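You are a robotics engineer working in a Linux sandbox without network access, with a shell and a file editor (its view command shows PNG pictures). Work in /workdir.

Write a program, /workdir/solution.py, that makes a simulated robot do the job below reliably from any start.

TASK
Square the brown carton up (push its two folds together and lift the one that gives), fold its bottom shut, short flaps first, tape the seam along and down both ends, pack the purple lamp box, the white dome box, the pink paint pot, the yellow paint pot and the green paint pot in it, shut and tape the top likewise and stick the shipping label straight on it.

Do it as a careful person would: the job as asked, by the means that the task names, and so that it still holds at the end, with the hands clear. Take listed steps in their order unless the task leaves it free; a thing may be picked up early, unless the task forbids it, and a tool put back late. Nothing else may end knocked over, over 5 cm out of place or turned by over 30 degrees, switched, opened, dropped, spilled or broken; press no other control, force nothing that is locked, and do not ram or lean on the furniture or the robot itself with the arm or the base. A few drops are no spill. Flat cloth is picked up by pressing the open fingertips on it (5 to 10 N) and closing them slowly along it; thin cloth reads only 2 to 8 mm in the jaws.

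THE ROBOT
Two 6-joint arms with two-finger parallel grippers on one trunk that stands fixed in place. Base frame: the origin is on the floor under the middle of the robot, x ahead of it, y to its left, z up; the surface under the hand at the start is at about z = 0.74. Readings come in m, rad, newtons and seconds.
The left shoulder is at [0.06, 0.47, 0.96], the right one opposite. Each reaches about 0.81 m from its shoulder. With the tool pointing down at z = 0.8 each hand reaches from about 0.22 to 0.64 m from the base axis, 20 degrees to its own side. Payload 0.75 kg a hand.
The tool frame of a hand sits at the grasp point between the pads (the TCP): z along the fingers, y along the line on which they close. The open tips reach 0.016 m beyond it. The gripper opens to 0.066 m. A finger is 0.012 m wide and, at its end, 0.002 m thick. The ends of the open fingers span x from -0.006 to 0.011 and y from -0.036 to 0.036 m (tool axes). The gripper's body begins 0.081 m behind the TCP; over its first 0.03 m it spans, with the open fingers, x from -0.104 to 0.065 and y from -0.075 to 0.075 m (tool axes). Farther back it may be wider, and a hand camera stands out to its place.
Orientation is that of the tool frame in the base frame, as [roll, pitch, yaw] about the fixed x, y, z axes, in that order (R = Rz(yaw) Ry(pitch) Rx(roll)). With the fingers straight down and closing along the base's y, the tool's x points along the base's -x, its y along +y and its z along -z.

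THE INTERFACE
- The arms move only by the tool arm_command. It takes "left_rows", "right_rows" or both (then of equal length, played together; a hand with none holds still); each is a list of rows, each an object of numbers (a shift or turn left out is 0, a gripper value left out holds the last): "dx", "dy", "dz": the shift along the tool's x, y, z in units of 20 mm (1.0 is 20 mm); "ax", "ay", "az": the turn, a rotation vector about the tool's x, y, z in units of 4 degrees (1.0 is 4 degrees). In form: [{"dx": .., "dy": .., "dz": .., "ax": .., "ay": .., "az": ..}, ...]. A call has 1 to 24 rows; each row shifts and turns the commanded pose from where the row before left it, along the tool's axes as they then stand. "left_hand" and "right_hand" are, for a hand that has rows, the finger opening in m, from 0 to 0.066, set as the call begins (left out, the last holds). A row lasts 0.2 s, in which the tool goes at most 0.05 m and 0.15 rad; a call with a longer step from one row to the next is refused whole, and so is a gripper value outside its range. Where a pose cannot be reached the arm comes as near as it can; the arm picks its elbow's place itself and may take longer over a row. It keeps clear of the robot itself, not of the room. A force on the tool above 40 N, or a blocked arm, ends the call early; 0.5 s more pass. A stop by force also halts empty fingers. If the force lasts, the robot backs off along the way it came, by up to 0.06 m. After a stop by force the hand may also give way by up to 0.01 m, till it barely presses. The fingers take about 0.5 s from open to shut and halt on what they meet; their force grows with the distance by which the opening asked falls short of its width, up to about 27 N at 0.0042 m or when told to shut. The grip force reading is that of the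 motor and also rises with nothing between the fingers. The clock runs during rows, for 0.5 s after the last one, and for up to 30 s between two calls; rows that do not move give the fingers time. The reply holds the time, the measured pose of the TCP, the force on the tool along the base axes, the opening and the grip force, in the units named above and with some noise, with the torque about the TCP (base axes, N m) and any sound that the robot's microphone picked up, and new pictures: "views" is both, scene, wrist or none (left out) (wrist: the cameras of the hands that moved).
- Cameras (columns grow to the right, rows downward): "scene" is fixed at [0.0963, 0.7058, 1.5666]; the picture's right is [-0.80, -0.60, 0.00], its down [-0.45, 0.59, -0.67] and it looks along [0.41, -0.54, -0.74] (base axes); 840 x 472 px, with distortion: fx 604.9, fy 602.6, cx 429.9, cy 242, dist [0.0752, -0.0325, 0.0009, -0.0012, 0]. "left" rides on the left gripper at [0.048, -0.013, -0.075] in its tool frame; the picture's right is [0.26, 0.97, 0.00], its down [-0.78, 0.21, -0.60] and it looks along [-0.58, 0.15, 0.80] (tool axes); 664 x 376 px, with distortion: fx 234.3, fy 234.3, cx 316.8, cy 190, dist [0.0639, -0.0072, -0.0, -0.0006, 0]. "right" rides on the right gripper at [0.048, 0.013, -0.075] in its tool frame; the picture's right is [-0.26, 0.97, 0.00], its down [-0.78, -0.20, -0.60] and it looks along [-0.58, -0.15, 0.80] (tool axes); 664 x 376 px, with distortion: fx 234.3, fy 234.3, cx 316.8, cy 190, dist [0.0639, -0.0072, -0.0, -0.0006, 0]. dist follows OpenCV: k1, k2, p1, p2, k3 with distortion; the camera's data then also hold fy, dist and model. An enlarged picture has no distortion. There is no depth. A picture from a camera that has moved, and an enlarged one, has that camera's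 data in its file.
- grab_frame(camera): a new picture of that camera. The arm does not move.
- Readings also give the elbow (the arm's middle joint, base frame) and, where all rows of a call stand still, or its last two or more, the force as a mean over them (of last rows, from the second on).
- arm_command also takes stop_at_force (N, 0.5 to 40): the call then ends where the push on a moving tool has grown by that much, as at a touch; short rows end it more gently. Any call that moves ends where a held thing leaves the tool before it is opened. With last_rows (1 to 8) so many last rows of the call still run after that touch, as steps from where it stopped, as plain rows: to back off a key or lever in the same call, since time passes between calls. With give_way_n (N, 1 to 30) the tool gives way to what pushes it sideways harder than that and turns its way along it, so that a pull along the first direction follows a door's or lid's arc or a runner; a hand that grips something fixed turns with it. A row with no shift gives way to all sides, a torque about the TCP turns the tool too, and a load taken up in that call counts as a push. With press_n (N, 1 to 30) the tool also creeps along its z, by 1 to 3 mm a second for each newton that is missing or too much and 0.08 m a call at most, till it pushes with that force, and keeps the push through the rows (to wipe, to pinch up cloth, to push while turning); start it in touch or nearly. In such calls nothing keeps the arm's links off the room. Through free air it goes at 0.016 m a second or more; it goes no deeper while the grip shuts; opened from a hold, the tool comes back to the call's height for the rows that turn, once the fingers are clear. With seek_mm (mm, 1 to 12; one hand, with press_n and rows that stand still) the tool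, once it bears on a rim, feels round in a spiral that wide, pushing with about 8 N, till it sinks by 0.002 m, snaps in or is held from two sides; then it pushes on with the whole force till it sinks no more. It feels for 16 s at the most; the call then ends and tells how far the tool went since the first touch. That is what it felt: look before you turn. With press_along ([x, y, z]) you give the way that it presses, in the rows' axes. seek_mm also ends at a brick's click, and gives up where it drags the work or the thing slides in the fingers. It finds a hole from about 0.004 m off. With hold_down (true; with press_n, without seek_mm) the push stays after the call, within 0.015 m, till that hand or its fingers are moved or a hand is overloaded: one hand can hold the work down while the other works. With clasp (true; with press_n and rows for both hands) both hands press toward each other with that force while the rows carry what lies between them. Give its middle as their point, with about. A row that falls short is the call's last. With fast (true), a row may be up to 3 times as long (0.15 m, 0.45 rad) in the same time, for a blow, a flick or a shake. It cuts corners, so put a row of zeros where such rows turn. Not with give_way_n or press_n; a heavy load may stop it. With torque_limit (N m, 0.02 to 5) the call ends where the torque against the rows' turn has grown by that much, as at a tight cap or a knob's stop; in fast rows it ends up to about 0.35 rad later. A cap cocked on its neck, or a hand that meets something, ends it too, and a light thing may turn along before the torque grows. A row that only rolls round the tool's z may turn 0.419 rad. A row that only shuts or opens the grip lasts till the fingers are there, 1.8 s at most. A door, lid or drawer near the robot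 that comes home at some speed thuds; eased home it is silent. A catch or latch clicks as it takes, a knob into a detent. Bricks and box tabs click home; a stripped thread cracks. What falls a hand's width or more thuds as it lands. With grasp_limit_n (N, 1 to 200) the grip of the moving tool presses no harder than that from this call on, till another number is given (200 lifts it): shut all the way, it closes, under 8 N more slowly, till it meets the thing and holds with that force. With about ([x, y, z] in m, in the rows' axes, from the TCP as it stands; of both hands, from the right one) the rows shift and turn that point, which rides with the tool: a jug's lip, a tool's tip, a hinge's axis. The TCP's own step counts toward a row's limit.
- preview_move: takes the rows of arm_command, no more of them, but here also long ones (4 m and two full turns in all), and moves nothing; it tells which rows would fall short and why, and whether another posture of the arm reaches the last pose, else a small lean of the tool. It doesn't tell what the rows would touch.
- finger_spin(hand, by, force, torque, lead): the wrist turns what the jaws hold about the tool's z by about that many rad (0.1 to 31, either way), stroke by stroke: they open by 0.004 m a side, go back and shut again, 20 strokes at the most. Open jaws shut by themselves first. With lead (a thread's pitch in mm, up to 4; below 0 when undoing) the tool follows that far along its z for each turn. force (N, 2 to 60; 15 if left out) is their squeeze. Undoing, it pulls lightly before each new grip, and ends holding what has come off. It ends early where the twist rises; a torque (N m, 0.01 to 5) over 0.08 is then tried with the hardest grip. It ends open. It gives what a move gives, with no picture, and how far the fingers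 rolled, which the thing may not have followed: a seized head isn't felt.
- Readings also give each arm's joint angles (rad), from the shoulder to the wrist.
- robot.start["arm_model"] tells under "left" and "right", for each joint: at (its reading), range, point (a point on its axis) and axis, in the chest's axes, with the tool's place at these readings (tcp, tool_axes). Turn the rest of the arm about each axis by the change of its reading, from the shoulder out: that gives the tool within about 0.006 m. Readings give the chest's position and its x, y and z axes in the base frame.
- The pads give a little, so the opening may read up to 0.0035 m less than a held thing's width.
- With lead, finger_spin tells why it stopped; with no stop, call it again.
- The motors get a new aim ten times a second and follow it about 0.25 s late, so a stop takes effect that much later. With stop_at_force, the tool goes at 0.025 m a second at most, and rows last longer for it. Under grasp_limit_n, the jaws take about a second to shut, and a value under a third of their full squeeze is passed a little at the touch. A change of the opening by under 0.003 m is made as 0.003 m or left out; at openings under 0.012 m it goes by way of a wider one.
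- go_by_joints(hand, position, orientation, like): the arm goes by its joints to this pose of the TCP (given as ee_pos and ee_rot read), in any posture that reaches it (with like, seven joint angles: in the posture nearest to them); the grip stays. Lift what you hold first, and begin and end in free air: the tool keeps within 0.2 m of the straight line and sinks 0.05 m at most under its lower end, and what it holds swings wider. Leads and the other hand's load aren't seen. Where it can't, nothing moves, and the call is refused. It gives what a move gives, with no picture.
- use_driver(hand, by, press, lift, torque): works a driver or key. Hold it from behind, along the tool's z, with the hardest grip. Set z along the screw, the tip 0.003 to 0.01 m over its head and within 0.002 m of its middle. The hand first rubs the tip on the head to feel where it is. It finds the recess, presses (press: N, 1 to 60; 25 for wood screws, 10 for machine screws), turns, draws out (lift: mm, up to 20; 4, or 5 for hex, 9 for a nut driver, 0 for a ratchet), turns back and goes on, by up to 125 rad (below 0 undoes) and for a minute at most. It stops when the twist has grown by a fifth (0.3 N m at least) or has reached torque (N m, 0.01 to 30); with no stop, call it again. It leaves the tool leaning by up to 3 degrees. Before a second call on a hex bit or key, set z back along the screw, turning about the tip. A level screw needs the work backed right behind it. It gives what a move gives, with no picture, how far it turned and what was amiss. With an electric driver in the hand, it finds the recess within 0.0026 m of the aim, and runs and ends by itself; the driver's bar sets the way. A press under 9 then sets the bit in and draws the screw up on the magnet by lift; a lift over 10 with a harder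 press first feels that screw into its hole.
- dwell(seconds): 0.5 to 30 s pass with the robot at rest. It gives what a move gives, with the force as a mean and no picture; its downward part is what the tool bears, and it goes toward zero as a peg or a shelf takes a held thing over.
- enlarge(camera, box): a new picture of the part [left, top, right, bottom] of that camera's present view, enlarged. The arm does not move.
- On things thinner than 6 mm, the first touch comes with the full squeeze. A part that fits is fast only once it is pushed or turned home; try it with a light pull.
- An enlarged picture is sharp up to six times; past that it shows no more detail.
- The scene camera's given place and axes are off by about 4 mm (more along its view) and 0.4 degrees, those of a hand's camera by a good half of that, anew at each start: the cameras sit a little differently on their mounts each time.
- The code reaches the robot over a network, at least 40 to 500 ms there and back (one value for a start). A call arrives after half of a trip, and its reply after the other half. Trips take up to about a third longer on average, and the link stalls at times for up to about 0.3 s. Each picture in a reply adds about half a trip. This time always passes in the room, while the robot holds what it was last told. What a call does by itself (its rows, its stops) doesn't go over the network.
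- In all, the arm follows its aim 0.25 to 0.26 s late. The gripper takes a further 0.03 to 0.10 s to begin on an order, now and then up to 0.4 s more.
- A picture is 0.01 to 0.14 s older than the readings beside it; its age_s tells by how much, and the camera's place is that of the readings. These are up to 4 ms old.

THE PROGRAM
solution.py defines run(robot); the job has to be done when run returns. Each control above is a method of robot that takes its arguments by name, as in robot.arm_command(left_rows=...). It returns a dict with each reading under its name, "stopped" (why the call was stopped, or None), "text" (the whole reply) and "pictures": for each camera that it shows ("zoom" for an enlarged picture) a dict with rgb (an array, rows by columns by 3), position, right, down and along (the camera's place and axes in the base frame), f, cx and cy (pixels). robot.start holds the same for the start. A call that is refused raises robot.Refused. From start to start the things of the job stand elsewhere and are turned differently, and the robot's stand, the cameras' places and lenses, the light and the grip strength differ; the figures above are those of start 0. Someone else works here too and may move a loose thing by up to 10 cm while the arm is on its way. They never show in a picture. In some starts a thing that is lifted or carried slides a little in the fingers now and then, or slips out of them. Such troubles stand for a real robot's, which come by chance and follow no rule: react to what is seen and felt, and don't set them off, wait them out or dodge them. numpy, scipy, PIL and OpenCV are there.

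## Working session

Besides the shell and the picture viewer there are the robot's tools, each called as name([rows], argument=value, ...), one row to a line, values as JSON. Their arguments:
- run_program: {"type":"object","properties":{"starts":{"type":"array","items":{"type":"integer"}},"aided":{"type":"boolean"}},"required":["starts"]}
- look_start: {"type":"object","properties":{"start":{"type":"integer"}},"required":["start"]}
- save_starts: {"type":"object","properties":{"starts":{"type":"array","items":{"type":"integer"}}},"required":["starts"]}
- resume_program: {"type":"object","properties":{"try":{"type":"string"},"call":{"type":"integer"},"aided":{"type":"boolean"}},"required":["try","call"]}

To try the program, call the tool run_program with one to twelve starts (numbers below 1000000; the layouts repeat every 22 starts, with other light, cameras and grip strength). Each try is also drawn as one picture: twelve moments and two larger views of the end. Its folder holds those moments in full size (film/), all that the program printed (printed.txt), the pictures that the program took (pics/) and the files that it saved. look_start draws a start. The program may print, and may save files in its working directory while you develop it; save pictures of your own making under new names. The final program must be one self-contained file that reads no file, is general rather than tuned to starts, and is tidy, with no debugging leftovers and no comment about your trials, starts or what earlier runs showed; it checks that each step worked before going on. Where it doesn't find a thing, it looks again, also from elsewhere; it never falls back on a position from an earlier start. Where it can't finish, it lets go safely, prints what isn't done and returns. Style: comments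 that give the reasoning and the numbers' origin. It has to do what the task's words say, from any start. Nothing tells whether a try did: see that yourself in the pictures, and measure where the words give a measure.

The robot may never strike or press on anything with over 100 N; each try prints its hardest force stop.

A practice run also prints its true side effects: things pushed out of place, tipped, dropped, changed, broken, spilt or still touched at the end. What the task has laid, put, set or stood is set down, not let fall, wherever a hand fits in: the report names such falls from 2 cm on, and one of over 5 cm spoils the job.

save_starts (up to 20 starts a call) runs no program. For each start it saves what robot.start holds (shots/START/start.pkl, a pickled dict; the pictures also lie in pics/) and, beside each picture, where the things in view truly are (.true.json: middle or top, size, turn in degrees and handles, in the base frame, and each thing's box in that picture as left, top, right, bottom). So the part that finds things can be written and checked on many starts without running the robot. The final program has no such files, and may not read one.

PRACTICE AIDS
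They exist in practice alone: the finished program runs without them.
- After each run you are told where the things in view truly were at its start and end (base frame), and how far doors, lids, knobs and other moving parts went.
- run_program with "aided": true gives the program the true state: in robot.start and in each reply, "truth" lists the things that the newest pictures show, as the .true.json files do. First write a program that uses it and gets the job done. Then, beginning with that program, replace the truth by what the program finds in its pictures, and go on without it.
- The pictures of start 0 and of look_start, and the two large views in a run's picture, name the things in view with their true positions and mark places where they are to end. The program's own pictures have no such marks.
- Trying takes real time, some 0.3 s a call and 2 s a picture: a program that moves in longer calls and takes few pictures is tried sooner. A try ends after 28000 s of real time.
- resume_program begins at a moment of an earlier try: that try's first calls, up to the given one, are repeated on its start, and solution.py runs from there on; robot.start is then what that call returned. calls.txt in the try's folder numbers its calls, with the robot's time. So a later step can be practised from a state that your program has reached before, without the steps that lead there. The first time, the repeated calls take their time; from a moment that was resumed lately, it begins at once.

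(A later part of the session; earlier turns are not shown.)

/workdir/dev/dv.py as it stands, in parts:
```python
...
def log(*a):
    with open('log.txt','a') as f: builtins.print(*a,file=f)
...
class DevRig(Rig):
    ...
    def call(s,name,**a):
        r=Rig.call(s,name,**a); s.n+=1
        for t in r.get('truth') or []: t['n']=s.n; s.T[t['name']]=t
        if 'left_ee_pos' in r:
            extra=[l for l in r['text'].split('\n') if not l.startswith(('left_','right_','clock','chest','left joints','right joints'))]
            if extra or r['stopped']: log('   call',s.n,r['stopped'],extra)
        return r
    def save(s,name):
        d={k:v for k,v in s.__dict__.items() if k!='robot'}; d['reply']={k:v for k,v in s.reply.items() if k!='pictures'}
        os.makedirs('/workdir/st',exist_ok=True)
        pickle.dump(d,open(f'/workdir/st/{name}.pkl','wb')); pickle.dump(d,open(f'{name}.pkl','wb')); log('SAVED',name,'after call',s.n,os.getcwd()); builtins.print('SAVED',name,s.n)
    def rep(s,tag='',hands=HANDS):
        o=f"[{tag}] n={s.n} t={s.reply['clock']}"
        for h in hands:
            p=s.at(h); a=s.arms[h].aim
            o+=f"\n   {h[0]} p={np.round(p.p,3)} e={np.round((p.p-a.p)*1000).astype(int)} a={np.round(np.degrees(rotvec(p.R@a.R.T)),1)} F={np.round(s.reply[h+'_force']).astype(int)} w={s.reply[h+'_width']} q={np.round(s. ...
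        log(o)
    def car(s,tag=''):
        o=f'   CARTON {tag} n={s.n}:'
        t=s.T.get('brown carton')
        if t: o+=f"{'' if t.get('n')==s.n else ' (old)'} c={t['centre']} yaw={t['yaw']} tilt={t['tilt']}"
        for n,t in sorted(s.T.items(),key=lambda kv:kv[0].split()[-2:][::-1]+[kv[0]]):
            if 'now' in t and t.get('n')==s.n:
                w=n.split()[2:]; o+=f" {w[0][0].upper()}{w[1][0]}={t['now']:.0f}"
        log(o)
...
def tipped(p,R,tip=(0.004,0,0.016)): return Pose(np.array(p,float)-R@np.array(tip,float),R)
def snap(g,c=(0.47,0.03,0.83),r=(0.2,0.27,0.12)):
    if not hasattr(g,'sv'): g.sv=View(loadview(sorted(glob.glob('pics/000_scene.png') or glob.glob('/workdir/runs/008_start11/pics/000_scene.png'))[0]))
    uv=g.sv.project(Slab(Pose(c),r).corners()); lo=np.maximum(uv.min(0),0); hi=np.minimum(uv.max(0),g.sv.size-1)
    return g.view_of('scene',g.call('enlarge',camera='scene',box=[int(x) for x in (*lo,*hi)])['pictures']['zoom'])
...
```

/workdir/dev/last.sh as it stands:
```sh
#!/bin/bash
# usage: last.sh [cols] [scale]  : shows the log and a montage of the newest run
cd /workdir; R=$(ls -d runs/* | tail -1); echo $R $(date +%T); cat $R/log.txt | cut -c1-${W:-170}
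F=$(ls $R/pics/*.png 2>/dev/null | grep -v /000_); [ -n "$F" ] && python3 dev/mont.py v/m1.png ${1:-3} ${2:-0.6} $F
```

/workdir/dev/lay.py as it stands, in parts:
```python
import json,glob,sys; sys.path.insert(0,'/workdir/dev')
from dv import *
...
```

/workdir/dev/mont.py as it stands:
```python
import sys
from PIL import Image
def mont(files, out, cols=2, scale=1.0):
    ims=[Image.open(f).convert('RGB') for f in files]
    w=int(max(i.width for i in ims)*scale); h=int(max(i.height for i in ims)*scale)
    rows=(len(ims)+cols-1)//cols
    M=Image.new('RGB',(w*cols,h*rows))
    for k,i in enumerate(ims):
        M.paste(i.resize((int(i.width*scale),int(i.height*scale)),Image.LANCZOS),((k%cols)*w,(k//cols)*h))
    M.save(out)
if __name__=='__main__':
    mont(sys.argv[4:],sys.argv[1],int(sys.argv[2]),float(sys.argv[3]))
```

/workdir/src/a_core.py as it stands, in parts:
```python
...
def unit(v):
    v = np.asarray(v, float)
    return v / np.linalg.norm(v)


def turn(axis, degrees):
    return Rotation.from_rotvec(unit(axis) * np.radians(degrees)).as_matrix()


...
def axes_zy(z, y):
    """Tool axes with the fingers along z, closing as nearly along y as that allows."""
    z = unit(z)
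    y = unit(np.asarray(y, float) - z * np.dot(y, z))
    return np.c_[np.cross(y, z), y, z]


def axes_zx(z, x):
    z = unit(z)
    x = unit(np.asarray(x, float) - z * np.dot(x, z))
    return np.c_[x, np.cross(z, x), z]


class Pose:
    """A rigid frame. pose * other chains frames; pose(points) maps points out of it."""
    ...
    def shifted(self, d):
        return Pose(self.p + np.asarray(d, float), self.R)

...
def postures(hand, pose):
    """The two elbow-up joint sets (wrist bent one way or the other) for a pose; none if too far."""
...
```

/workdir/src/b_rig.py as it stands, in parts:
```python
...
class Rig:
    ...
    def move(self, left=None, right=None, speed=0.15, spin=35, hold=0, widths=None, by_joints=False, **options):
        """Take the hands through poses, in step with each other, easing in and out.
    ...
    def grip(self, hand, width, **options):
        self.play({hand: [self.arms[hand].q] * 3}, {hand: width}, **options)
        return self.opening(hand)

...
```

View /workdir/v/m1.png

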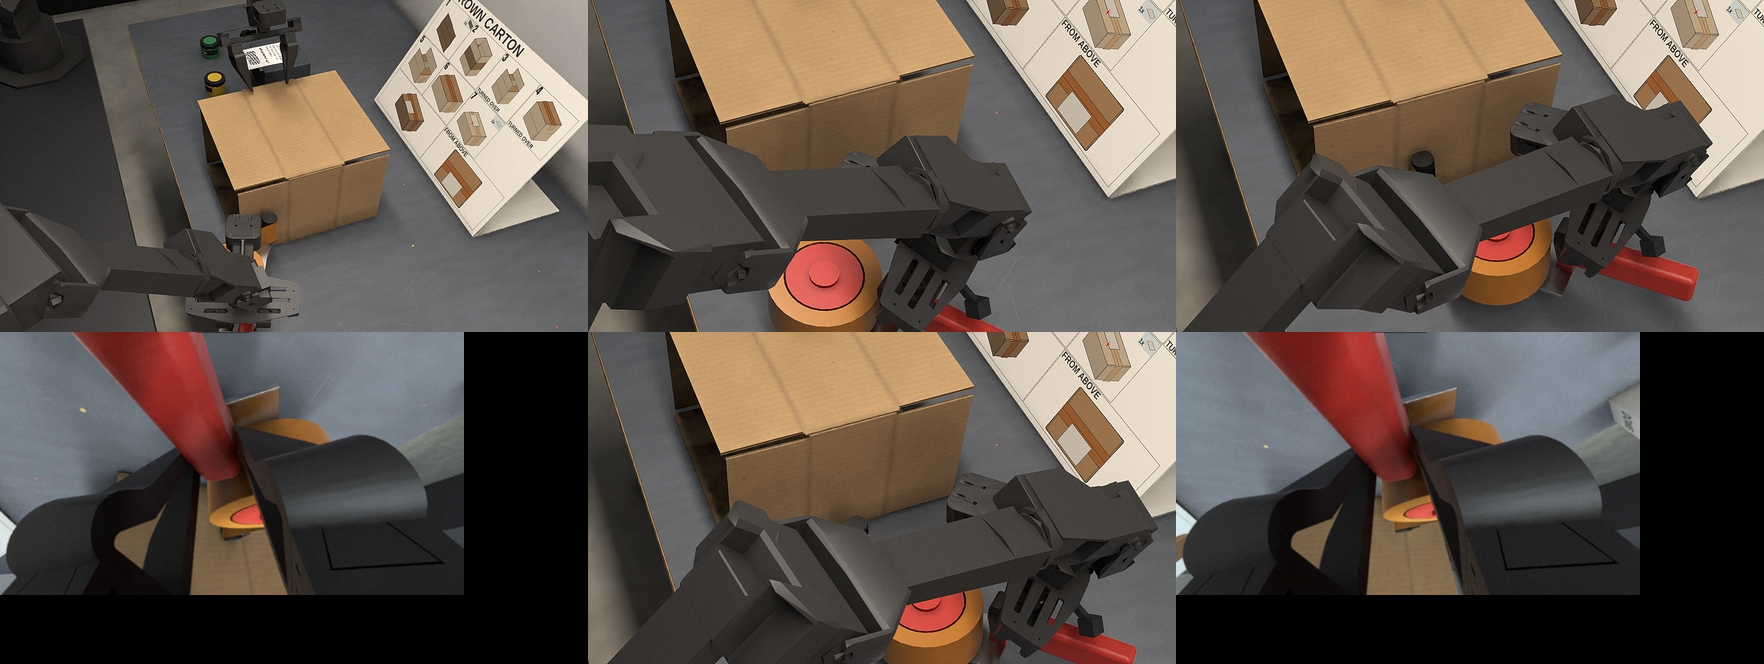

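```bash
cd /workdir
cat >> dev/dv.py <<'E'
TIPC=vec(0.0045,0,0.016)
def touch(point,R,push,opening=0.0,depth=0.0):
    "tool pose whose tip's foremost corner touches the plane through point (push = direction into it)"
    push=unit(push); back=0.0055*abs(R[:,0]@push)+(opening/2+0.002)*abs(R[:,1]@push)
    return Pose(np.array(point,float)+push*(depth-back)-R@TIPC,R)
def tcarton(g):
    "centre frame of the tube from the truth: x along long wall, z toward top flaps"
    T={k[13:]:v for k,v in g.T.items() if k.startswith('brown carton ') and v.get('n')==g.n and 'pivot' in v}
    return T
def parts(g):
    for k,v in sorted(tcarton(g).items()): log('      ',k,v['centre'],v['axis'],v['now'])
def reach(hand,*poses):
    for P in poses: builtins.print(hand,np.round(P.p,3),np.round(P.R[:,2],2),[np.round(q,2) for q in postures(hand,P)])
E
cat > solution.py <<'E'
import sys; sys.path.insert(0,'/workdir/dev')
from dv import *
def clasp(C,side,tilt,depth,up=0.0):
    # C: x along clasp axis = world y at first; hands at +-0.124
    n=C.R[:,1]*side; upv=C.R[:,2]
    z=-n*np.cos(np.radians(tilt))-upv*np.sin(np.radians(tilt))
    R=axes_zx(z,-upv)
    return touch(C.p+n*0.124+upv*up,R,-n,0.05,depth)
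C0=Pose([0.483,-0.003,0.829])
def way():
    W=[]
    for a in (0,15,30,45,60,75,90):
        W.append((Pose([0.483-0.07*a/90,-0.003,0.925],turn(Y,a)),25*(1-a/90)))
    return W
def run(robot):
    g=DevRig(robot,'/workdir/st/sq91.pkl')
    g.move(right=g.right.aim.shifted([0,-0.06,0.03]))
    both=lambda C,t,d,**k: g.move(clasp(C,1,t,d,0.01),clasp(C,-1,t,d,0.01),**k)
    both(C0.shifted([0,0,0.1]),25,-0.04,by_joints=True,widths={'left':0.05,'right':0.05}); g.rep()
    both(C0,25,-0.02); g.rep(); g.car()
    both(C0,25,0.008,speed=0.04,hold=2); g.rep('clasp'); g.car(); snap(g)
    W=way()
    both(W[0][0],25,0.008,speed=0.06); g.rep('lift'); g.car()
    g.move([clasp(C,1,t,0.008,0.01) for C,t in W[1:]],[clasp(C,-1,t,0.008,0.01) for C,t in W[1:]],speed=0.06,spin=20); g.rep('turn'); g.car(); parts(g); snap(g,(0.45,0,0.88))
    C=W[-1][0].shifted([0,0,-0.052])
    both(C,0,0.008,speed=0.04,hold=2); g.rep('down'); g.car()
    both(C,0,-0.03,speed=0.04,hold=2); g.rep('off'); g.car(); parts(g); snap(g,(0.45,0,0.88)); g.save('stood')
E
python3 - <<'E'
import sys; sys.path.insert(0,'/workdir'); 
from solution import *
for h,s in (('left',1),('right',-1)):
    reach(h,clasp(C0,s,25,0.008),*[clasp(C,s,t,0.008) for C,t in way()[::2]])
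E
```

```text
left [0.483 0.128 0.84 ] [-0.   -0.91 -0.42] [array([ 0.36,  0.74,  1.64,  1.5 ,  1.01, -2.28]), array([ 0.36,  0.74,  1.64, -1.64, -1.01,  0.86])]
left [0.483 0.128 0.936] [-0.   -0.91 -0.42] [array([ 0.36,  0.53,  1.63,  1.37,  1.04, -2.03]), array([ 0.36,  0.53,  1.63, -1.77, -1.04,  1.11])]
left [0.464 0.129 0.933] [-0.14 -0.96 -0.25] [array([ 0.33,  0.62,  1.62,  1.48,  1.27, -1.66]), array([ 0.33,  0.62,  1.62, -1.66, -1.27,  1.48])]
left [0.442 0.129 0.928] [-0.13 -0.99 -0.07] [array([ 0.34,  0.65,  1.75,  1.68,  1.37, -1.35]), array([ 0.34,  0.65,  1.75, -1.46, -1.37,  1.79])]
left [0.418 0.129 0.925] [-0. -1. -0.] [array([ 0.38,  0.6 ,  1.96,  1.89,  1.37, -1.02]), array([ 0.38,  0.6 ,  1.96, -1.25, -1.37,  2.13])]
right [ 0.483 -0.134  0.84 ] [ 0.    0.91 -0.42] [array([ 0.35,  0.73,  1.65,  1.5 ,  1.02, -2.29]), array([ 0.35,  0.73,  1.65, -1.64, -1.02,  0.85])]
right [ 0.483 -0.134  0.936] [ 0.    0.91 -0.42] [array([ 0.35,  0.53,  1.64,  1.37,  1.05, -2.04]), array([ 0.35,  0.53,  1.64, -1.77, -1.05,  1.11])]
right [ 0.464 -0.135  0.933] [-0.14  0.96 -0.25] [array([ 0.32,  0.62,  1.63,  1.48,  1.28, -1.67]), array([ 0.32,  0.62,  1.63, -1.66, -1.28,  1.47])]
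right [ 0.442 -0.135  0.928] [-0.13  0.99 -0.07] [array([ 0.33,  0.64,  1.76,  1.67,  1.38, -1.35]), array([ 0.33,  0.64,  1.76, -1.47, -1.38,  1.79])]
right [ 0.418 -0.135  0.925] [0. 1. 0.] [array([ 0.36,  0.59,  1.97,  1.88,  1.37, -1.02]), array([ 0.36,  0.59,  1.97, -1.26, -1.37,  2.12])]
```

resume_program(try="019_start11", call=49, aided=true)

```text
start 11: the program crashed; ended at 163 s after 10 calls; force stops 1, the hardest at 40 N; side effects: parcel left is still touched; parcel right is still touched; picture: runs/027_start11/film.png
truly, at the start (base frame, m): brown carton middle [0.48, 0.085, 0.742], turned -90.0 degrees; purple lamp box middle [0.445, -0.481, 0.756], turned 147.0 degrees; brown carton inside top [0.435, 0.085, 0.828], turned -90.0 degrees; white dome box middle [0.313, -0.424, 0.76], turned 169.0 degrees; pink paint pot middle [0.404, 0.252, 0.76], turned 4.0 degrees; yellow paint pot middle [0.43, 0.347, 0.76], turned -136.0 degrees; green paint pot middle [0.457, 0.494, 0.76], turned -67.0 degrees; shipping label middle [0.555, 0.34, 0.815], turned -90.0 degrees; brown carton back bottom flap middle [0.386, -0.085, 0.752], turned to 0.0 degrees (shut 90.0, open 0.0); brown carton left bottom flap middle [0.39, 0.12, 0.749], turned to 0.0 degrees (shut 90.0, open 0.0); label feeder middle [0.581, 0.34, 0.777], turned -90.0 degrees; brown carton right bottom flap middle [0.39, -0.12, 0.745], turned to -0.0 degrees (shut 90.0, open 0.0); brown carton left wall middle [0.48, 0.12, 0.749], turned to 2.0 degrees (shut 90.0, open 0.0); brown carton front bottom flap middle [0.386, 0.085, 0.742], turned to 0.0 degrees (shut 90.0, open 0.0); brown carton back wall middle [0.48, -0.085, 0.752], turned to 178.0 degrees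 (shut 90.0, open 0.0); brown carton right wall middle [0.48, -0.12, 0.745], turned to 2.0 degrees (shut 90.0, open 0.0)
truly, at the end (base frame, m): brown carton middle [0.46, 0.003, 0.742], turned -86.0 degrees; purple lamp box middle [0.445, -0.481, 0.756], turned 147.0 degrees; white dome box middle [0.313, -0.424, 0.76], turned 169.0 degrees; pink paint pot middle [0.404, 0.252, 0.76], turned 4.0 degrees; yellow paint pot middle [0.43, 0.347, 0.76], turned -136.0 degrees; green paint pot middle [0.457, 0.494, 0.76], turned -67.0 degrees; shipping label middle [0.555, 0.34, 0.815], turned -90.0 degrees; brown carton left wall middle [0.45, 0.123, 0.829], turned to 88.8 degrees (shut 90.0, open 0.0); brown carton right wall middle [0.469, -0.12, 0.829], turned to 88.8 degrees (shut 90.0, open 0.0); brown carton right bottom flap middle [0.379, -0.126, 0.828], turned to 0.1 degrees (shut 90.0, open 0.0); brown carton back wall middle [0.46, 0.0, 0.915], turned to 91.2 degrees (shut 90.0, open 0.0); brown carton left bottom flap middle [0.361, 0.116, 0.829], turned to -0.0 degrees (shut 90.0, open 0.0); brown carton left top flap middle [0.54, 0.13, 0.829], turned to -0.0 degrees (shut 90.0, open 0.0); brown carton right top flap middle [0.559, -0.113, 0.828], turned to -0.0 degrees (shut 90.0, open 0.0); brown carton back bottom flap middle [0.366, -0.007, 0.915], turned to 0.0 degrees (shut 90.0, open 0.0); brown carton back top flap middle [0.553, 0.007, 0.915], turned to 0.0 degrees (shut 90.0, open 0.0)
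truly, parts that move: brown carton back bottom flap turns from 90 (shut) to 0 (open) degrees: 0 at the start, 0 to 0 on the way, 0 at the end; brown carton left bottom flap turns from 90 (shut) to 0 (open) degrees: 0 at the start, 0 to 0 on the way, -0 at the end; brown carton right bottom flap turns from 90 (shut) to 0 (open) degrees: -0 at the start, -0 to 0.1 on the way, 0.1 at the end; brown carton left wall turns from 90 (shut) to 0 (open) degrees: 2 at the start, 2 to 91.2 on the way, 88.8 at the end; brown carton front bottom flap turns from 90 (shut) to 0 (open) degrees: 0 at the start, 0 to 0 on the way, 0 at the end; brown carton back wall turns from 90 (shut) to 0 (open) degrees: 178 at the start, 88.8 to 178 on the way, 91.2 at the end; brown carton right wall turns from 90 (shut) to 0 (open) degrees: 2 at the start, 2 to 91.2 on the way, 88.8 at the end; brown carton right top flap turns from 90 (shut) to 0 (open) degrees: -0 at the start, -0 to -0 on the way, -0 at the end
Traceback (most recent call last):
  File "solution.py", line 26, in run
    both(C,0,0.008,speed=0.04,hold=2); g.rep('down'); g.car()
    ~~~~^^^^^^^^^^^^^^^^^^^^^^^^^^^^^
  File "solution.py", line 18, in <lambda>
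    both=lambda C,t,d,**k: g.move(clasp(C,1,t,d,0.01),clasp(C,-1,t,d,0.01),**k)
                           ~~~~~~^^^^^^^^^^^^^^^^^^^^^^^^^^^^^^^^^^^^^^^^^^^^^^
  File "/workdir/src/b_rig.py", line 152, in move
    return self.play(tracks, widths, **options)
           ~~~~~~~~~^^^^^^^^^^^^^^^^^^^^^^^^^^^
  File "/workdir/src/b_rig.py", line 118, in play
    self.after_stop(tracks, reply)
    ~~~~~~~~~~~~~~~^^^^^^^^^^^^^^^
  File "/workdir/src/b_rig.py", line 125, in after_stop
    raise Trouble(f"a move was stopped ({reply['stopped']})")
dv.Trouble: a move was stopped (stopped in row 8 (right hand): the force on the tool passed its limit at 40 N (the readings are from after the stop); the commanded pose is now the measured one)
```

```bash
cd /workdir; W=150 dev/last.sh 3 0.7
```

```text
runs/027_start11 06:57:27
[] n=51 t=146.0
   l p=[0.483 0.177 0.949] e=[ 0  1 -1] a=[ 0.5 -0.1 -0.1] F=[1 1 2] w=0.0497 q=[ 0.26  0.47  1.69  1.31  1.12 -2.04]
   r p=[ 0.481 -0.182  0.948] e=[-2  0 -2] a=[-0.2  0.2  0.3] F=[2 0 2] w=0.05 q=[ 0.25  0.46  1.7   1.32  1.14 -2.05]
[] n=52 t=147.8
   l p=[0.482 0.157 0.851] e=[-1  1  1] a=[ 0.1  0.  -0.1] F=[-5  2  1] w=0.0497 q=[ 0.3   0.69  1.7   1.46  1.06 -2.29]
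   r p=[ 0.482 -0.162  0.848] e=[-1  0 -2] a=[-0.4  0.2  0.1] F=[-5 -1  2] w=0.05 q=[ 0.29  0.69  1.7   1.45  1.06 -2.29]
   CARTON  n=52: c=[0.483, -0.004, 0.742] yaw=-90.0 tilt=0 Bb=0 Lb=-0 Rb=-0 Lt=-0 Rt=-0 Bw=89 Lw=91 Rw=91
[clasp] n=53 t=150.1
   l p=[0.487 0.135 0.847] e=[ 4  7 -3] a=[ 0.7 -0.2  0.5] F=[-7 10  2] w=0.0497 q=[ 0.35  0.72  1.65  1.48  1.01 -2.26]
   r p=[ 0.487 -0.141  0.845] e=[ 4 -7 -5] a=[-0.6 -0.1 -0.5] F=[ -5 -11   2] w=0.05 q=[ 0.34  0.71  1.66  1.48  1.02 -2.27]
   CARTON  n=53: c=[0.483, -0.003, 0.742] yaw=-90.0 tilt=0 Lb=-0 Rb=-0 Bt=0 Lt=-0 Rt=-0 Bw=89 Lw=91 Rw=91
[lift] n=55 t=153.3
   l p=[0.48  0.128 0.946] e=[-3  0  0] a=[ 0.3 -0.2 -0.1] F=[-1  0 -3] w=0.0497 q=[ 0.37  0.51  1.63  1.35  1.04 -2.  ]
   r p=[ 0.48  -0.134  0.944] e=[-3  0 -2] a=[-0.2  0.   0.4] F=[-1  0 -4] w=0.05 q=[ 0.35  0.51  1.64  1.35  1.06 -2.01]
   CARTON  n=55: c=[0.483, 0.0, 0.742] yaw=-89.0 tilt=0 Bb=0 Lb=-0 Rb=-0 Lt=-0 Rt=-0 Bw=90 Lw=90 Rw=90
[turn] n=57 t=160.2
   l p=[0.436 0.132 0.944] e=[ 9  3 19] a=[-1.6 -2.3  1.5] F=[6 4 6] w=0.0483 q=[ 0.36  0.58  1.91  1.9   1.37 -1.  ]
   r p=[ 0.438 -0.14   0.941] e=[10 -5 16] a=[ 1.6 -1.9 -1.7] F=[ 8 -4  6] w=0.0486 q=[ 0.34  0.59  1.92  1.89  1.38 -1.  ]
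   CARTON  n=57: c=[0.459, 0.003, 0.746] yaw=-86.0 tilt=5 Bb=0 Lb=-0 Rb=0 Bt=0 Lt=-0 Rt=-0 Bw=91 Lw=89 Rw=89
       back bottom flap [0.352, -0.008, 0.911] [0.08, -1.0, 0.0] 0.0
       back top flap [0.539, 0.006, 0.926] [-0.08, 1.0, 0.0] 0.0
       back wall [0.445, -0.001, 0.919] [-0.99, -0.07, -0.08] 91.1
       left bottom flap [0.354, 0.116, 0.825] [-0.08, -0.02, 1.0] -0.0
       left top flap [0.532, 0.13, 0.839] [0.08, 0.02, -1.0] -0.0
       left wall [0.443, 0.123, 0.832] [-0.99, -0.07, -0.08] 88.9
       right bottom flap [0.372, -0.127, 0.825] [0.08, 0.02, -1.0] 0.1
       right top flap [0.551, -0.113, 0.839] [-0.08, -0.02, 1.0] -0.0
       right wall [0.461, -0.12, 0.832] [-0.99, -0.07, -0.08] 88.9
   call 59 stopped in row 8 (right hand): the force on the tool passed its limit at 40 N (the readings are from after the stop); the commanded pose is
```

View /workdir/v/m1.png

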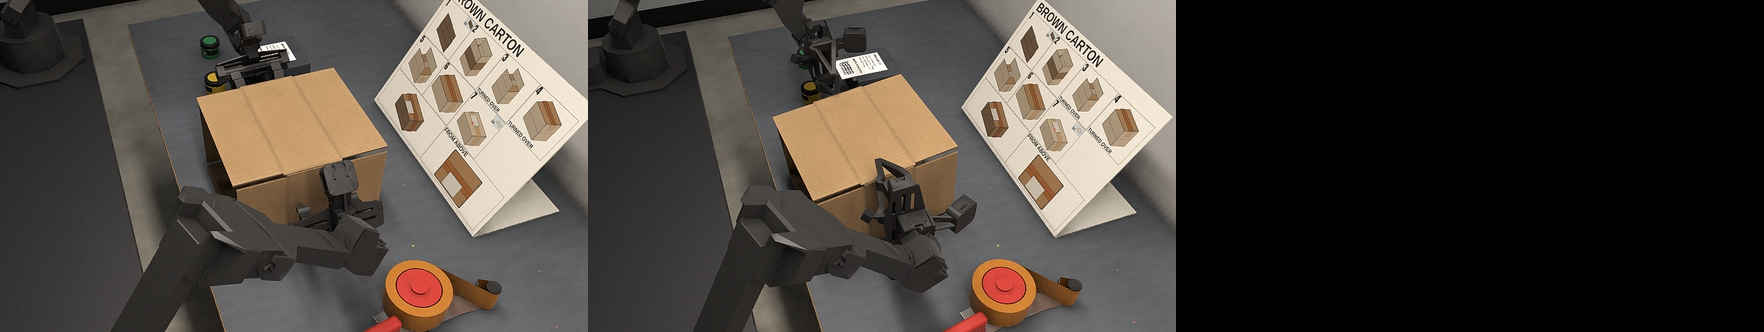

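```bash
cd /workdir; python3 - <<'E'
s=open('solution.py').read()
i=s.index("    both(C0,25,0.008,speed")
s=s[:i]+'''    for d in (0.008,0.016):
        both(C0,25,d,speed=0.04,hold=2); g.rep('clasp'); g.car()
        for z in (0.01,0.02,0.04):
            both(C0.shifted([0,0,z]),25,d,speed=0.04,hold=2); g.rep('lift'); g.car()
        snap(g)
        both(C0,25,d,speed=0.04,hold=2); both(C0,25,-0.01,speed=0.04,hold=2); g.car()
'''
open('solution.py','w').write(s)
E
```

```text
(no output)
```

resume_program(try="019_start11", call=49, aided=true)

```text
start 11: the program ran to its end; ended at 174 s after 17 calls; force stops 0; side effects: none; picture: runs/028_start11/film.png
truly, at the start (base frame, m): brown carton middle [0.48, 0.085, 0.742], turned -90.0 degrees; purple lamp box middle [0.445, -0.481, 0.756], turned 147.0 degrees; brown carton inside top [0.435, 0.085, 0.828], turned -90.0 degrees; white dome box middle [0.313, -0.424, 0.76], turned 169.0 degrees; pink paint pot middle [0.404, 0.252, 0.76], turned 4.0 degrees; yellow paint pot middle [0.43, 0.347, 0.76], turned -136.0 degrees; green paint pot middle [0.457, 0.494, 0.76], turned -67.0 degrees; shipping label middle [0.555, 0.34, 0.815], turned -90.0 degrees; brown carton back bottom flap middle [0.386, -0.085, 0.752], turned to 0.0 degrees (shut 90.0, open 0.0); brown carton left bottom flap middle [0.39, 0.12, 0.749], turned to 0.0 degrees (shut 90.0, open 0.0); label feeder middle [0.581, 0.34, 0.777], turned -90.0 degrees; brown carton right bottom flap middle [0.39, -0.12, 0.745], turned to -0.0 degrees (shut 90.0, open 0.0); brown carton left wall middle [0.48, 0.12, 0.749], turned to 2.0 degrees (shut 90.0, open 0.0); brown carton front bottom flap middle [0.386, 0.085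, 0.742], turned to 0.0 degrees (shut 90.0, open 0.0); brown carton back wall middle [0.48, -0.085, 0.752], turned to 178.0 degrees (shut 90.0, open 0.0); brown carton right wall middle [0.48, -0.12, 0.745], turned to 2.0 degrees (shut 90.0, open 0.0)
truly, at the end (base frame, m): brown carton middle [0.483, -0.001, 0.742], turned -90.0 degrees; purple lamp box middle [0.445, -0.481, 0.756], turned 147.0 degrees; white dome box middle [0.313, -0.424, 0.76], turned 169.0 degrees; pink paint pot middle [0.404, 0.252, 0.76], turned 4.0 degrees; yellow paint pot middle [0.43, 0.347, 0.76], turned -136.0 degrees; green paint pot middle [0.457, 0.494, 0.76], turned -67.0 degrees; shipping label middle [0.555, 0.34, 0.815], turned -90.0 degrees; brown carton right wall middle [0.484, -0.123, 0.829], turned to 90.0 degrees (shut 90.0, open 0.0); brown carton left wall middle [0.482, 0.121, 0.829], turned to 90.0 degrees (shut 90.0, open 0.0); brown carton right bottom flap middle [0.394, -0.124, 0.828], turned to -0.0 degrees (shut 90.0, open 0.0); brown carton left bottom flap middle [0.392, 0.12, 0.829], turned to -0.0 degrees (shut 90.0, open 0.0); brown carton left top flap middle [0.572, 0.121, 0.829], turned to -0.0 degrees (shut 90.0, open 0.0); brown carton right top flap middle [0.574, -0.122, 0.828], turned to -0.0 degrees (shut 90.0, open 0.0); brown carton back wall middle [0.483, -0.001, 0.915], turned to 90.0 degrees (shut 90.0, open 0.0); brown carton back bottom flap middle [0.389, -0.002, 0.915], turned to 0.0 degrees (shut 90.0, open 0.0); brown carton back top flap middle [0.577, 0.0, 0.915], turned to 0.0 degrees (shut 90.0, open 0.0)
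truly, parts that move: brown carton back bottom flap turns from 90 (shut) to 0 (open) degrees: 0 at the start, 0 to 0 on the way, 0 at the end; brown carton left bottom flap turns from 90 (shut) to 0 (open) degrees: 0 at the start, 0 to 0 on the way, -0 at the end; brown carton right bottom flap turns from 90 (shut) to 0 (open) degrees: -0 at the start, -0 to -0 on the way, -0 at the end; brown carton left wall turns from 90 (shut) to 0 (open) degrees: 2 at the start, 2 to 91.3 on the way, 90 at the end; brown carton front bottom flap turns from 90 (shut) to 0 (open) degrees: 0 at the start, 0 to 0 on the way, 0 at the end; brown carton back wall turns from 90 (shut) to 0 (open) degrees: 178 at the start, 88.7 to 178 on the way, 90 at the end; brown carton right wall turns from 90 (shut) to 0 (open) degrees: 2 at the start, 2 to 91.3 on the way, 90 at the end; brown carton right top flap turns from 90 (shut) to 0 (open) degrees: -0 at the start, -0 to -0 on the way, -0 at the end
```

```bash
cd /workdir; W=95 dev/last.sh 3 0.7
```

```text
runs/028_start11 06:59:04
[] n=51 t=146.0
   l p=[0.483 0.177 0.949] e=[ 0  1 -1] a=[ 0.5 -0.1 -0.1] F=[1 1 2] w=0.0497 q=[ 0.26  0.47  1
   r p=[ 0.481 -0.181  0.948] e=[-2  1 -2] a=[-0.   0.2  0.2] F=[2 0 2] w=0.05 q=[ 0.25  0.46  
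[] n=52 t=147.8
   l p=[0.482 0.157 0.851] e=[-1  1  1] a=[ 0.1  0.  -0.1] F=[-5  2  1] w=0.0497 q=[ 0.3   0.69
   r p=[ 0.482 -0.162  0.848] e=[-1  0 -2] a=[-0.3  0.2 -0. ] F=[-5 -1  2] w=0.05 q=[ 0.29  0.6
   CARTON  n=52: c=[0.483, -0.004, 0.742] yaw=-90.0 tilt=0 Bb=0 Lb=-0 Rb=-0 Lt=-0 Rt=-0 Bw=89 L
[clasp] n=53 t=150.1
   l p=[0.486 0.135 0.848] e=[ 3  7 -2] a=[ 0.4 -0.2  0.6] F=[-6  9  2] w=0.0497 q=[ 0.35  0.71
   r p=[ 0.486 -0.141  0.845] e=[ 3 -7 -5] a=[-0.5 -0.3 -0.6] F=[ -5 -11   2] w=0.05 q=[ 0.34  
   CARTON  n=53: c=[0.483, -0.003, 0.742] yaw=-90.0 tilt=0 Lb=-0 Rb=-0 Bt=0 Lt=-0 Rt=-0 Bw=89 L
[lift] n=54 t=151.9
   l p=[0.487 0.135 0.858] e=[ 4  7 -2] a=[ 0.7 -0.3  0.5] F=[ 2  5 -3] w=0.0497 q=[ 0.35  0.69
   r p=[ 0.485 -0.141  0.857] e=[ 2 -7 -3] a=[-0.4 -0.2 -0.3] F=[ 4 -4 -4] w=0.05 q=[ 0.34  0.6
   CARTON  n=54: c=[0.483, -0.003, 0.742] yaw=-90.0 tilt=0 Lb=-0 Rb=-0 Bt=0 Lt=-0 Rt=-0 Bw=89 L
[lift] n=55 t=153.7
   l p=[0.486 0.135 0.867] e=[ 3  7 -3] a=[0.5 0.1 0.2] F=[ 4  4 -3] w=0.0497 q=[ 0.35  0.67  1
   r p=[ 0.486 -0.141  0.866] e=[ 3 -7 -4] a=[-0.4 -0.3 -0.4] F=[ 6 -4 -4] w=0.05 q=[ 0.34  0.6
   CARTON  n=55: c=[0.483, -0.003, 0.742] yaw=-90.0 tilt=0 Lb=-0 Rb=-0 Bt=0 Lt=-0 Rt=-0 Bw=89 L
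[lift] n=56 t=155.7
   l p=[0.486 0.135 0.888] e=[ 3  7 -2] a=[0.6 0.1 0.3] F=[ 2  5 -3] w=0.0497 q=[ 0.35  0.62  1
   r p=[ 0.484 -0.141  0.884] e=[ 1 -7 -6] a=[-0.5  0.2 -0.3] F=[ 2 -6 -3] w=0.05 q=[ 0.34  0.6
   CARTON  n=56: c=[0.483, -0.003, 0.742] yaw=-90.0 tilt=0 Lb=-0 Rb=-0 Bt=0 Lt=-0 Rt=-0 Bw=89 L
   CARTON  n=59: c=[0.483, -0.002, 0.742] yaw=-90.0 tilt=0 Bb=0 Lb=-0 Rb=-0 Lt=-0 Rt=-0 Bw=89 L
[clasp] n=60 t=162.9
   l p=[0.489 0.135 0.845] e=[ 6 16 -5] a=[ 1.  -0.3  1.2] F=[-6 17  1] w=0.0497 q=[ 0.35  0.72
   r p=[ 0.49  -0.141  0.844] e=[  7 -15  -6] a=[-0.7 -0.4 -1.1] F=[ -5 -17   2] w=0.05 q=[ 0.3
   CARTON  n=60: c=[0.483, -0.002, 0.742] yaw=-90.0 tilt=0 Lb=-0 Rb=-0 Bt=0 Lt=-0 Rt=-0 Bw=89 L
[lift] n=61 t=164.7
   l p=[0.491 0.135 0.856] e=[ 8 15 -4] a=[ 1.  -1.   1.2] F=[ 7 11 -4] w=0.0497 q=[ 0.35  0.69
   r p=[ 0.491 -0.141  0.854] e=[  8 -15  -6] a=[-0.9 -0.8 -1. ] F=[  4 -13  -3] w=0.05 q=[ 0.3
   CARTON  n=61: c=[0.483, -0.002, 0.742] yaw=-90.0 tilt=0 Lb=-0 Rb=-0 Bt=0 Lt=-0 Rt=-0 Bw=90 L
[lift] n=62 t=166.5
   l p=[0.49  0.135 0.865] e=[ 7 15 -5] a=[ 1.  -0.4  1.3] F=[ 5 12 -4] w=0.0497 q=[ 0.35  0.67
   r p=[ 0.489 -0.141  0.864] e=[  6 -15  -6] a=[-0.8 -0.5 -0.6] F=[  6 -12  -3] w=0.05 q=[ 0.3
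   CARTON  n=62: c=[0.483, -0.001, 0.742] yaw=-90.0 tilt=0 Lb=-0 Rb=-0 Bt=0 Lt=-0 Rt=-0 Bw=90 L
[lift] n=63 t=168.5
   l p=[0.489 0.136 0.884] e=[ 6 16 -6] a=[1.1 0.  1.4] F=[ 2 13 -3] w=0.0497 q=[ 0.35  0.63  1
   r p=[ 0.49  -0.141  0.883] e=[  7 -15  -7] a=[-0.7 -0.2 -1. ] F=[  3 -11  -3] w=0.05 q=[ 0.3
   CARTON  n=63: c=[0.483, -0.001, 0.742] yaw=-90.0 tilt=0 Lb=-0 Rb=-0 Bt=0 Lt=-0 Rt=-0 Bw=90 L
   CARTON  n=66: c=[0.483, -0.001, 0.742] yaw=-90.0 tilt=0 Bb=0 Lb=-0 Rb=-0 Lt=-0 Rt=-0 Bw=90 L
```

```bash
cd /workdir; python3 - <<'E'
s=open('solution.py').read()
i=s.index("    for d in (0.008,0.016)")
s=s[:i]+'''    d=0.012
    D=C0.shifted([0,0,-0.02])
    both(D,25,-0.02)
    both(D,25,d,speed=0.04,hold=2); g.rep('clasp'); g.car()
    both(D.shifted([0,0,0.06]),25,d,speed=0.2); g.car(); g.rep('lift')
    for i in range(2): g.move(g.left.q,g.right.q); g.car()
    both(D,25,-0.02,speed=0.04,hold=2); g.car()
    both(D,0,-0.02,speed=0.04,hold=2) if 0 else None
    both(D,25,0.002,speed=0.04,hold=2); g.car()
    still=[{}]*6
    g.call('arm_command',left_rows=still,right_rows=still,clasp=True,press_n=12); g.rep('clasped'); g.car()
    def rows(h,dv,n): 
        v=g.at(h).R.T@np.array(dv)/0.02/n; return [dict(dx=v[0],dy=v[1],dz=v[2])]*n
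    g.call('arm_command',left_rows=rows('left',[0,0,0.04],5),right_rows=rows('right',[0,0,0.04],5),clasp=True,press_n=12); g.rep('up'); g.car()
    g.call('dwell',seconds=2); g.rep(); g.car(); snap(g)
'''
open('solution.py','w').write(s)
E
```

```text
(no output)
```

resume_program(try="019_start11", call=49, aided=true)

```text
start 11: the program ran to its end; ended at 168 s after 14 calls; force stops 0; side effects: parcel right is still touched; parcel left is still touched; picture: runs/029_start11/film.png
truly, at the start (base frame, m): brown carton middle [0.48, 0.085, 0.742], turned -90.0 degrees; purple lamp box middle [0.445, -0.481, 0.756], turned 147.0 degrees; brown carton inside top [0.435, 0.085, 0.828], turned -90.0 degrees; white dome box middle [0.313, -0.424, 0.76], turned 169.0 degrees; pink paint pot middle [0.404, 0.252, 0.76], turned 4.0 degrees; yellow paint pot middle [0.43, 0.347, 0.76], turned -136.0 degrees; green paint pot middle [0.457, 0.494, 0.76], turned -67.0 degrees; shipping label middle [0.555, 0.34, 0.815], turned -90.0 degrees; brown carton back bottom flap middle [0.386, -0.085, 0.752], turned to 0.0 degrees (shut 90.0, open 0.0); brown carton left bottom flap middle [0.39, 0.12, 0.749], turned to 0.0 degrees (shut 90.0, open 0.0); label feeder middle [0.581, 0.34, 0.777], turned -90.0 degrees; brown carton right bottom flap middle [0.39, -0.12, 0.745], turned to -0.0 degrees (shut 90.0, open 0.0); brown carton left wall middle [0.48, 0.12, 0.749], turned to 2.0 degrees (shut 90.0, open 0.0); brown carton front bottom flap middle [0.386, 0.085, 0.742], turned to 0.0 degrees (shut 90.0, open 0.0); brown carton back wall middle [0.48, -0.085, 0.752], turned to 178.0 degrees (shut 90.0, open 0.0); brown carton right wall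 middle [0.48, -0.12, 0.745], turned to 2.0 degrees (shut 90.0, open 0.0)
truly, at the end (base frame, m): brown carton middle [0.482, 0.031, 0.765], turned -90.0 degrees; purple lamp box middle [0.445, -0.481, 0.756], turned 147.0 degrees; white dome box middle [0.313, -0.424, 0.76], turned 169.0 degrees; pink paint pot middle [0.404, 0.252, 0.76], turned 4.0 degrees; yellow paint pot middle [0.43, 0.347, 0.76], turned -136.0 degrees; green paint pot middle [0.457, 0.494, 0.76], turned -67.0 degrees; shipping label middle [0.555, 0.34, 0.815], turned -90.0 degrees; brown carton right wall middle [0.481, -0.121, 0.868], turned to 55.5 degrees (shut 90.0, open 0.0); brown carton left wall middle [0.482, 0.117, 0.822], turned to 55.5 degrees (shut 90.0, open 0.0); brown carton left bottom flap middle [0.392, 0.118, 0.822], turned to -0.0 degrees (shut 90.0, open 0.0); brown carton right top flap middle [0.57, -0.122, 0.868], turned to -0.0 degrees (shut 90.0, open 0.0); brown carton right bottom flap middle [0.391, -0.121, 0.868], turned to -0.0 degrees (shut 90.0, open 0.0); brown carton left top flap middle [0.572, 0.117, 0.822], turned to -0.0 degrees (shut 90.0, open 0.0); brown carton back wall middle [0.481, -0.035, 0.925], turned to 124.5 degrees (shut 90.0, open 0.0); brown carton back top flap middle [0.575, -0.036, 0.925], turned to 0.0 degrees (shut 90.0, open 0.0); brown carton back bottom flap middle [0.387, -0.034, 0.925], turned to 0.0 degrees (shut 90.0, open 0.0)
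truly, parts that move: brown carton back bottom flap turns from 90 (shut) to 0 (open) degrees: 0 at the start, 0 to 0 on the way, 0 at the end; brown carton left bottom flap turns from 90 (shut) to 0 (open) degrees: 0 at the start, 0 to 0 on the way, -0 at the end; brown carton right bottom flap turns from 90 (shut) to 0 (open) degrees: -0 at the start, -0 to -0 on the way, -0 at the end; brown carton left wall turns from 90 (shut) to 0 (open) degrees: 2 at the start, 2 to 91.1 on the way, 55.5 at the end; brown carton front bottom flap turns from 90 (shut) to 0 (open) degrees: 0 at the start, 0 to 0.2 on the way, 0.2 at the end; brown carton back wall turns from 90 (shut) to 0 (open) degrees: 178 at the start, 88.9 to 178 on the way, 124.5 at the end; brown carton right wall turns from 90 (shut) to 0 (open) degrees: 2 at the start, 2 to 91.1 on the way, 55.5 at the end; brown carton right top flap turns from 90 (shut) to 0 (open) degrees: -0 at the start, -0 to -0 on the way, -0 at the end
```

```bash
cd /workdir; W=200 dev/last.sh 3 0.7 | sed 's/ w=0.*//; s/ [BLRF][bt]=.*//'
```

```text
runs/029_start11 07:00:55
[] n=51 t=146.0
   l p=[0.484 0.177 0.949] e=[ 1  1 -1] a=[ 0.5 -0.3 -0.1] F=[1 1 2]
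   r p=[ 0.481 -0.181  0.947] e=[-2  1 -3] a=[-0.2  0.3  0.2] F=[1 0 2]
[] n=52 t=147.9
   l p=[0.482 0.157 0.851] e=[-1  1  1] a=[ 0.3  0.1 -0.1] F=[-5  2  1]
   r p=[ 0.482 -0.162  0.848] e=[-1  0 -2] a=[-0.3  0.1  0.1] F=[-5 -1  2]
   CARTON  n=52: c=[0.483, -0.004, 0.742] yaw=-90.0 tilt=0
[clasp] n=54 t=151.5
   l p=[0.488 0.135 0.827] e=[ 5 11 -2] a=[ 0.8 -0.1  0.8] F=[-4 12  2]
   r p=[ 0.488 -0.141  0.826] e=[  5 -12  -4] a=[-0.8 -0.3 -0.6] F=[ -4 -13   2]
   CARTON  n=54: c=[0.483, -0.002, 0.742] yaw=-90.0 tilt=0
   CARTON  n=55: c=[0.483, -0.002, 0.742] yaw=-90.0 tilt=0
[lift] n=55 t=152.9
   l p=[0.49  0.135 0.888] e=[ 7 11 -2] a=[ 0.9 -0.7  0.7] F=[ 5  9 -3]
   r p=[ 0.488 -0.141  0.885] e=[  5 -11  -5] a=[-0.6 -0.3 -0.7] F=[ 4 -9 -3]
   CARTON  n=56: c=[0.483, -0.002, 0.742] yaw=-90.0 tilt=0
   CARTON  n=57: c=[0.483, -0.002, 0.742] yaw=-90.0 tilt=0
   CARTON  n=58: c=[0.483, -0.002, 0.742] yaw=-90.0 tilt=0
   CARTON  n=59: c=[0.483, -0.002, 0.742] yaw=-90.0 tilt=0
[clasped] n=60 t=162.5
   l p=[0.488 0.135 0.825] e=[ 5  1 -4] a=[ 0.9 -0.4  1. ] F=[-5 14  1]
   r p=[ 0.489 -0.142  0.826] e=[ 6 -2 -4] a=[-0.6 -0.3 -0.9] F=[ -6 -15   2]
   CARTON  n=60: c=[0.483, -0.002, 0.742] yaw=-90.0 tilt=0
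[up] n=61 t=164.3
   l p=[0.489 0.134 0.847] e=[ 6  0 17] a=[1.4 1.1 1.6] F=[ 4 11 -3]
   r p=[ 0.488 -0.142  0.841] e=[ 5 -2 11] a=[-1.8  2.1 -1.1] F=[ -2 -14  -5]
   CARTON  n=61: c=[0.483, 0.002, 0.742] yaw=-90.0 tilt=0
[] n=62 t=167.1
   l p=[0.481 0.121 0.852] e=[ -2 -13  22] a=[0.9 1.3 0.5] F=[ 3  2 -2]
   r p=[ 0.481 -0.13   0.845] e=[-2 10 15] a=[-1.4  2.2 -0. ] F=[ 1 -2 -4]
   CARTON  n=62: c=[0.482, 0.031, 0.765] yaw=-90.0 tilt=11
```

```bash
cd /workdir; cat > solution.py <<'E'
import sys; sys.path.insert(0,'/workdir/dev')
from dv import *
R=axes_zx(turn(X,30)@-Z,Y)
top=lambda x,d,y=-0.06: touch([x,y,0.917],R,-Z,0.0,d)
Rp=axes_zy(turn(Z,50)@turn(Y,8)@X,Z)
pin=lambda b,z=0: tipped([0.372,-0.06,0.915+z],Rp).shifted(-Rp[:,2]*b)
def run(robot):
    g=DevRig(robot,'/workdir/st/sq91.pkl')
    g.move(right=g.right.aim.shifted([0,-0.06,0.03]))
    g.move(right=top(0.47,-0.05,-0.12),by_joints=True,widths={'right':0.0})
    g.move(right=top(0.47,-0.01))
    for x in (0.48,0.46): g.move(right=top(x,-0.01),speed=0.04); g.rep('free',['right'])
    g.move(right=top(0.46,0.014),speed=0.04); g.rep('press',['right']); g.car()
    for x in (0.48,0.50,0.48,0.46): g.move(right=top(x,0.014),speed=0.04); g.rep('drag',['right']); g.car()
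    g.move(right=top(0.46,-0.05)); g.car()
    c=g.T['brown carton']['centre']; sh=vec(c[0]-0.483,c[1]+0.004,0)
    g.move(right=pin(0.08,0.03).shifted(sh),by_joints=True,widths={'right':0.04})
    g.move(right=[pin(0.06).shifted(sh),pin(-0.01).shifted(sh)]); g.grip('right',0.0); g.rep('pinch',['right']); g.car(); snap(g)
    for z in (0.03,0.08,0.15): g.move(right=pin(-0.01,z).shifted(sh),speed=0.05,hold=3); g.rep('lift',['right']); g.car()
    snap(g)
E
python3 - <<'E'
import sys; sys.path.insert(0,'/workdir'); 
from solution import *
reach('right',top(0.5,0),top(0.47,-0.05,-0.12),pin(0.08,0.03),pin(0,0.15))
E
```

```text
right [ 0.5   -0.072  0.931] [ 0.    0.5  -0.87] [array([0.6 , 0.68, 1.06, 0.47, 1.14, 2.02]), array([ 0.6 ,  0.68,  1.06, -2.67, -1.14, -1.12])]
right [ 0.47  -0.132  0.981] [ 0.    0.5  -0.87] [array([0.53, 0.43, 1.32, 0.49, 1.16, 1.95]), array([ 0.53,  0.43,  1.32, -2.65, -1.16, -1.19])]
right [ 0.314 -0.135  0.958] [ 0.64  0.76 -0.14] [array([ 0.97,  0.09,  2.58, -3.03,  0.96, -1.62]), array([ 0.97,  0.09,  2.58,  0.11, -0.96,  1.52])]
right [ 0.365 -0.075  1.067] [ 0.64  0.76 -0.14] [array([ 0.94, -0.03,  2.18, -2.99,  0.45, -1.7 ]), array([ 0.94, -0.03,  2.18,  0.15, -0.45,  1.44])]
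```

```bash
cd /workdir; sed -i 's/g.move(right=top(0.46,-0.05)); g.car()/g.move(right=top(0.46,-0.12,-0.15)); g.car(); g.move(right=pin(0.08,0.15),by_joints=True)/' solution.py
```

```text
(no output)
```

resume_program(try="019_start11", call=49, aided=true)

```text
start 11: the program ran to its end; ended at 180 s after 20 calls; force stops 0; side effects: parcel back bottom is still touched; parcel right bottom is still touched; picture: runs/030_start11/film.png
truly, at the start (base frame, m): brown carton middle [0.48, 0.085, 0.742], turned -90.0 degrees; purple lamp box middle [0.445, -0.481, 0.756], turned 147.0 degrees; brown carton inside top [0.435, 0.085, 0.828], turned -90.0 degrees; white dome box middle [0.313, -0.424, 0.76], turned 169.0 degrees; pink paint pot middle [0.404, 0.252, 0.76], turned 4.0 degrees; yellow paint pot middle [0.43, 0.347, 0.76], turned -136.0 degrees; green paint pot middle [0.457, 0.494, 0.76], turned -67.0 degrees; shipping label middle [0.555, 0.34, 0.815], turned -90.0 degrees; brown carton back bottom flap middle [0.386, -0.085, 0.752], turned to 0.0 degrees (shut 90.0, open 0.0); brown carton left bottom flap middle [0.39, 0.12, 0.749], turned to 0.0 degrees (shut 90.0, open 0.0); label feeder middle [0.581, 0.34, 0.777], turned -90.0 degrees; brown carton right bottom flap middle [0.39, -0.12, 0.745], turned to -0.0 degrees (shut 90.0, open 0.0); brown carton left wall middle [0.48, 0.12, 0.749], turned to 2.0 degrees (shut 90.0, open 0.0); brown carton front bottom flap middle [0.386, 0.085, 0.742], turned to 0.0 degrees (shut 90.0, open 0.0); brown carton back wall middle [0.48, -0.085, 0.752], turned to 178.0 degrees (shut 90.0, open 0.0); brown carton right wall middle [0.48, -0.12, 0.745], turned to 2.0 degrees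 (shut 90.0, open 0.0)
truly, at the end (base frame, m): brown carton middle [0.475, -0.029, 0.871], turned -87.0 degrees; purple lamp box middle [0.445, -0.481, 0.756], turned 147.0 degrees; brown carton inside top [0.437, -0.022, 0.96], turned -87.0 degrees; white dome box middle [0.313, -0.424, 0.76], turned 169.0 degrees; pink paint pot middle [0.404, 0.252, 0.76], turned 4.0 degrees; green paint pot middle [0.457, 0.494, 0.76], turned -67.0 degrees; shipping label middle [0.555, 0.34, 0.815], turned -90.0 degrees; brown carton back bottom flap middle [0.396, -0.027, 1.053], turned to -1.6 degrees (shut 90.0, open 0.0); brown carton right bottom flap middle [0.399, -0.151, 0.977], turned to -0.0 degrees (shut 90.0, open 0.0); brown carton back wall middle [0.489, -0.023, 1.044], turned to 94.2 degrees (shut 90.0, open 0.0); brown carton right wall middle [0.488, -0.147, 0.97], turned to 85.8 degrees (shut 90.0, open 0.0); brown carton front bottom flap middle [0.381, -0.033, 0.879], turned to 0.9 degrees (shut 90.0, open 0.0); brown carton left bottom flap middle [0.386, 0.091, 0.952], turned to 0.1 degrees (shut 90.0, open 0.0); brown carton back top flap middle [0.582, -0.018, 1.036], turned to 0.0 degrees (shut 90.0, open 0.0); brown carton left wall middle [0.475, 0.095, 0.945], turned to 85.8 degrees (shut 90.0, open 0.0); brown carton right top flap middle [0.578, -0.143, 0.962], turned to -0.0 degrees (shut 90.0, open 0.0)
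truly, parts that move: brown carton back bottom flap turns from 90 (shut) to 0 (open) degrees: 0 at the start, -2.7 to 0 on the way, -1.6 at the end; brown carton left bottom flap turns from 90 (shut) to 0 (open) degrees: 0 at the start, 0 to 0.1 on the way, 0.1 at the end; brown carton right bottom flap turns from 90 (shut) to 0 (open) degrees: -0 at the start, -0 to -0 on the way, -0 at the end; brown carton left wall turns from 90 (shut) to 0 (open) degrees: 2 at the start, 2 to 97.6 on the way, 85.8 at the end; brown carton front bottom flap turns from 90 (shut) to 0 (open) degrees: 0 at the start, 0 to 4.5 on the way, 0.9 at the end; brown carton back wall turns from 90 (shut) to 0 (open) degrees: 178 at the start, 82.4 to 178 on the way, 94.2 at the end; brown carton right wall turns from 90 (shut) to 0 (open) degrees: 2 at the start, 2 to 97.6 on the way, 85.8 at the end; brown carton right top flap turns from 90 (shut) to 0 (open) degrees: -0 at the start, -0 to -0 on the way, -0 at the end
```

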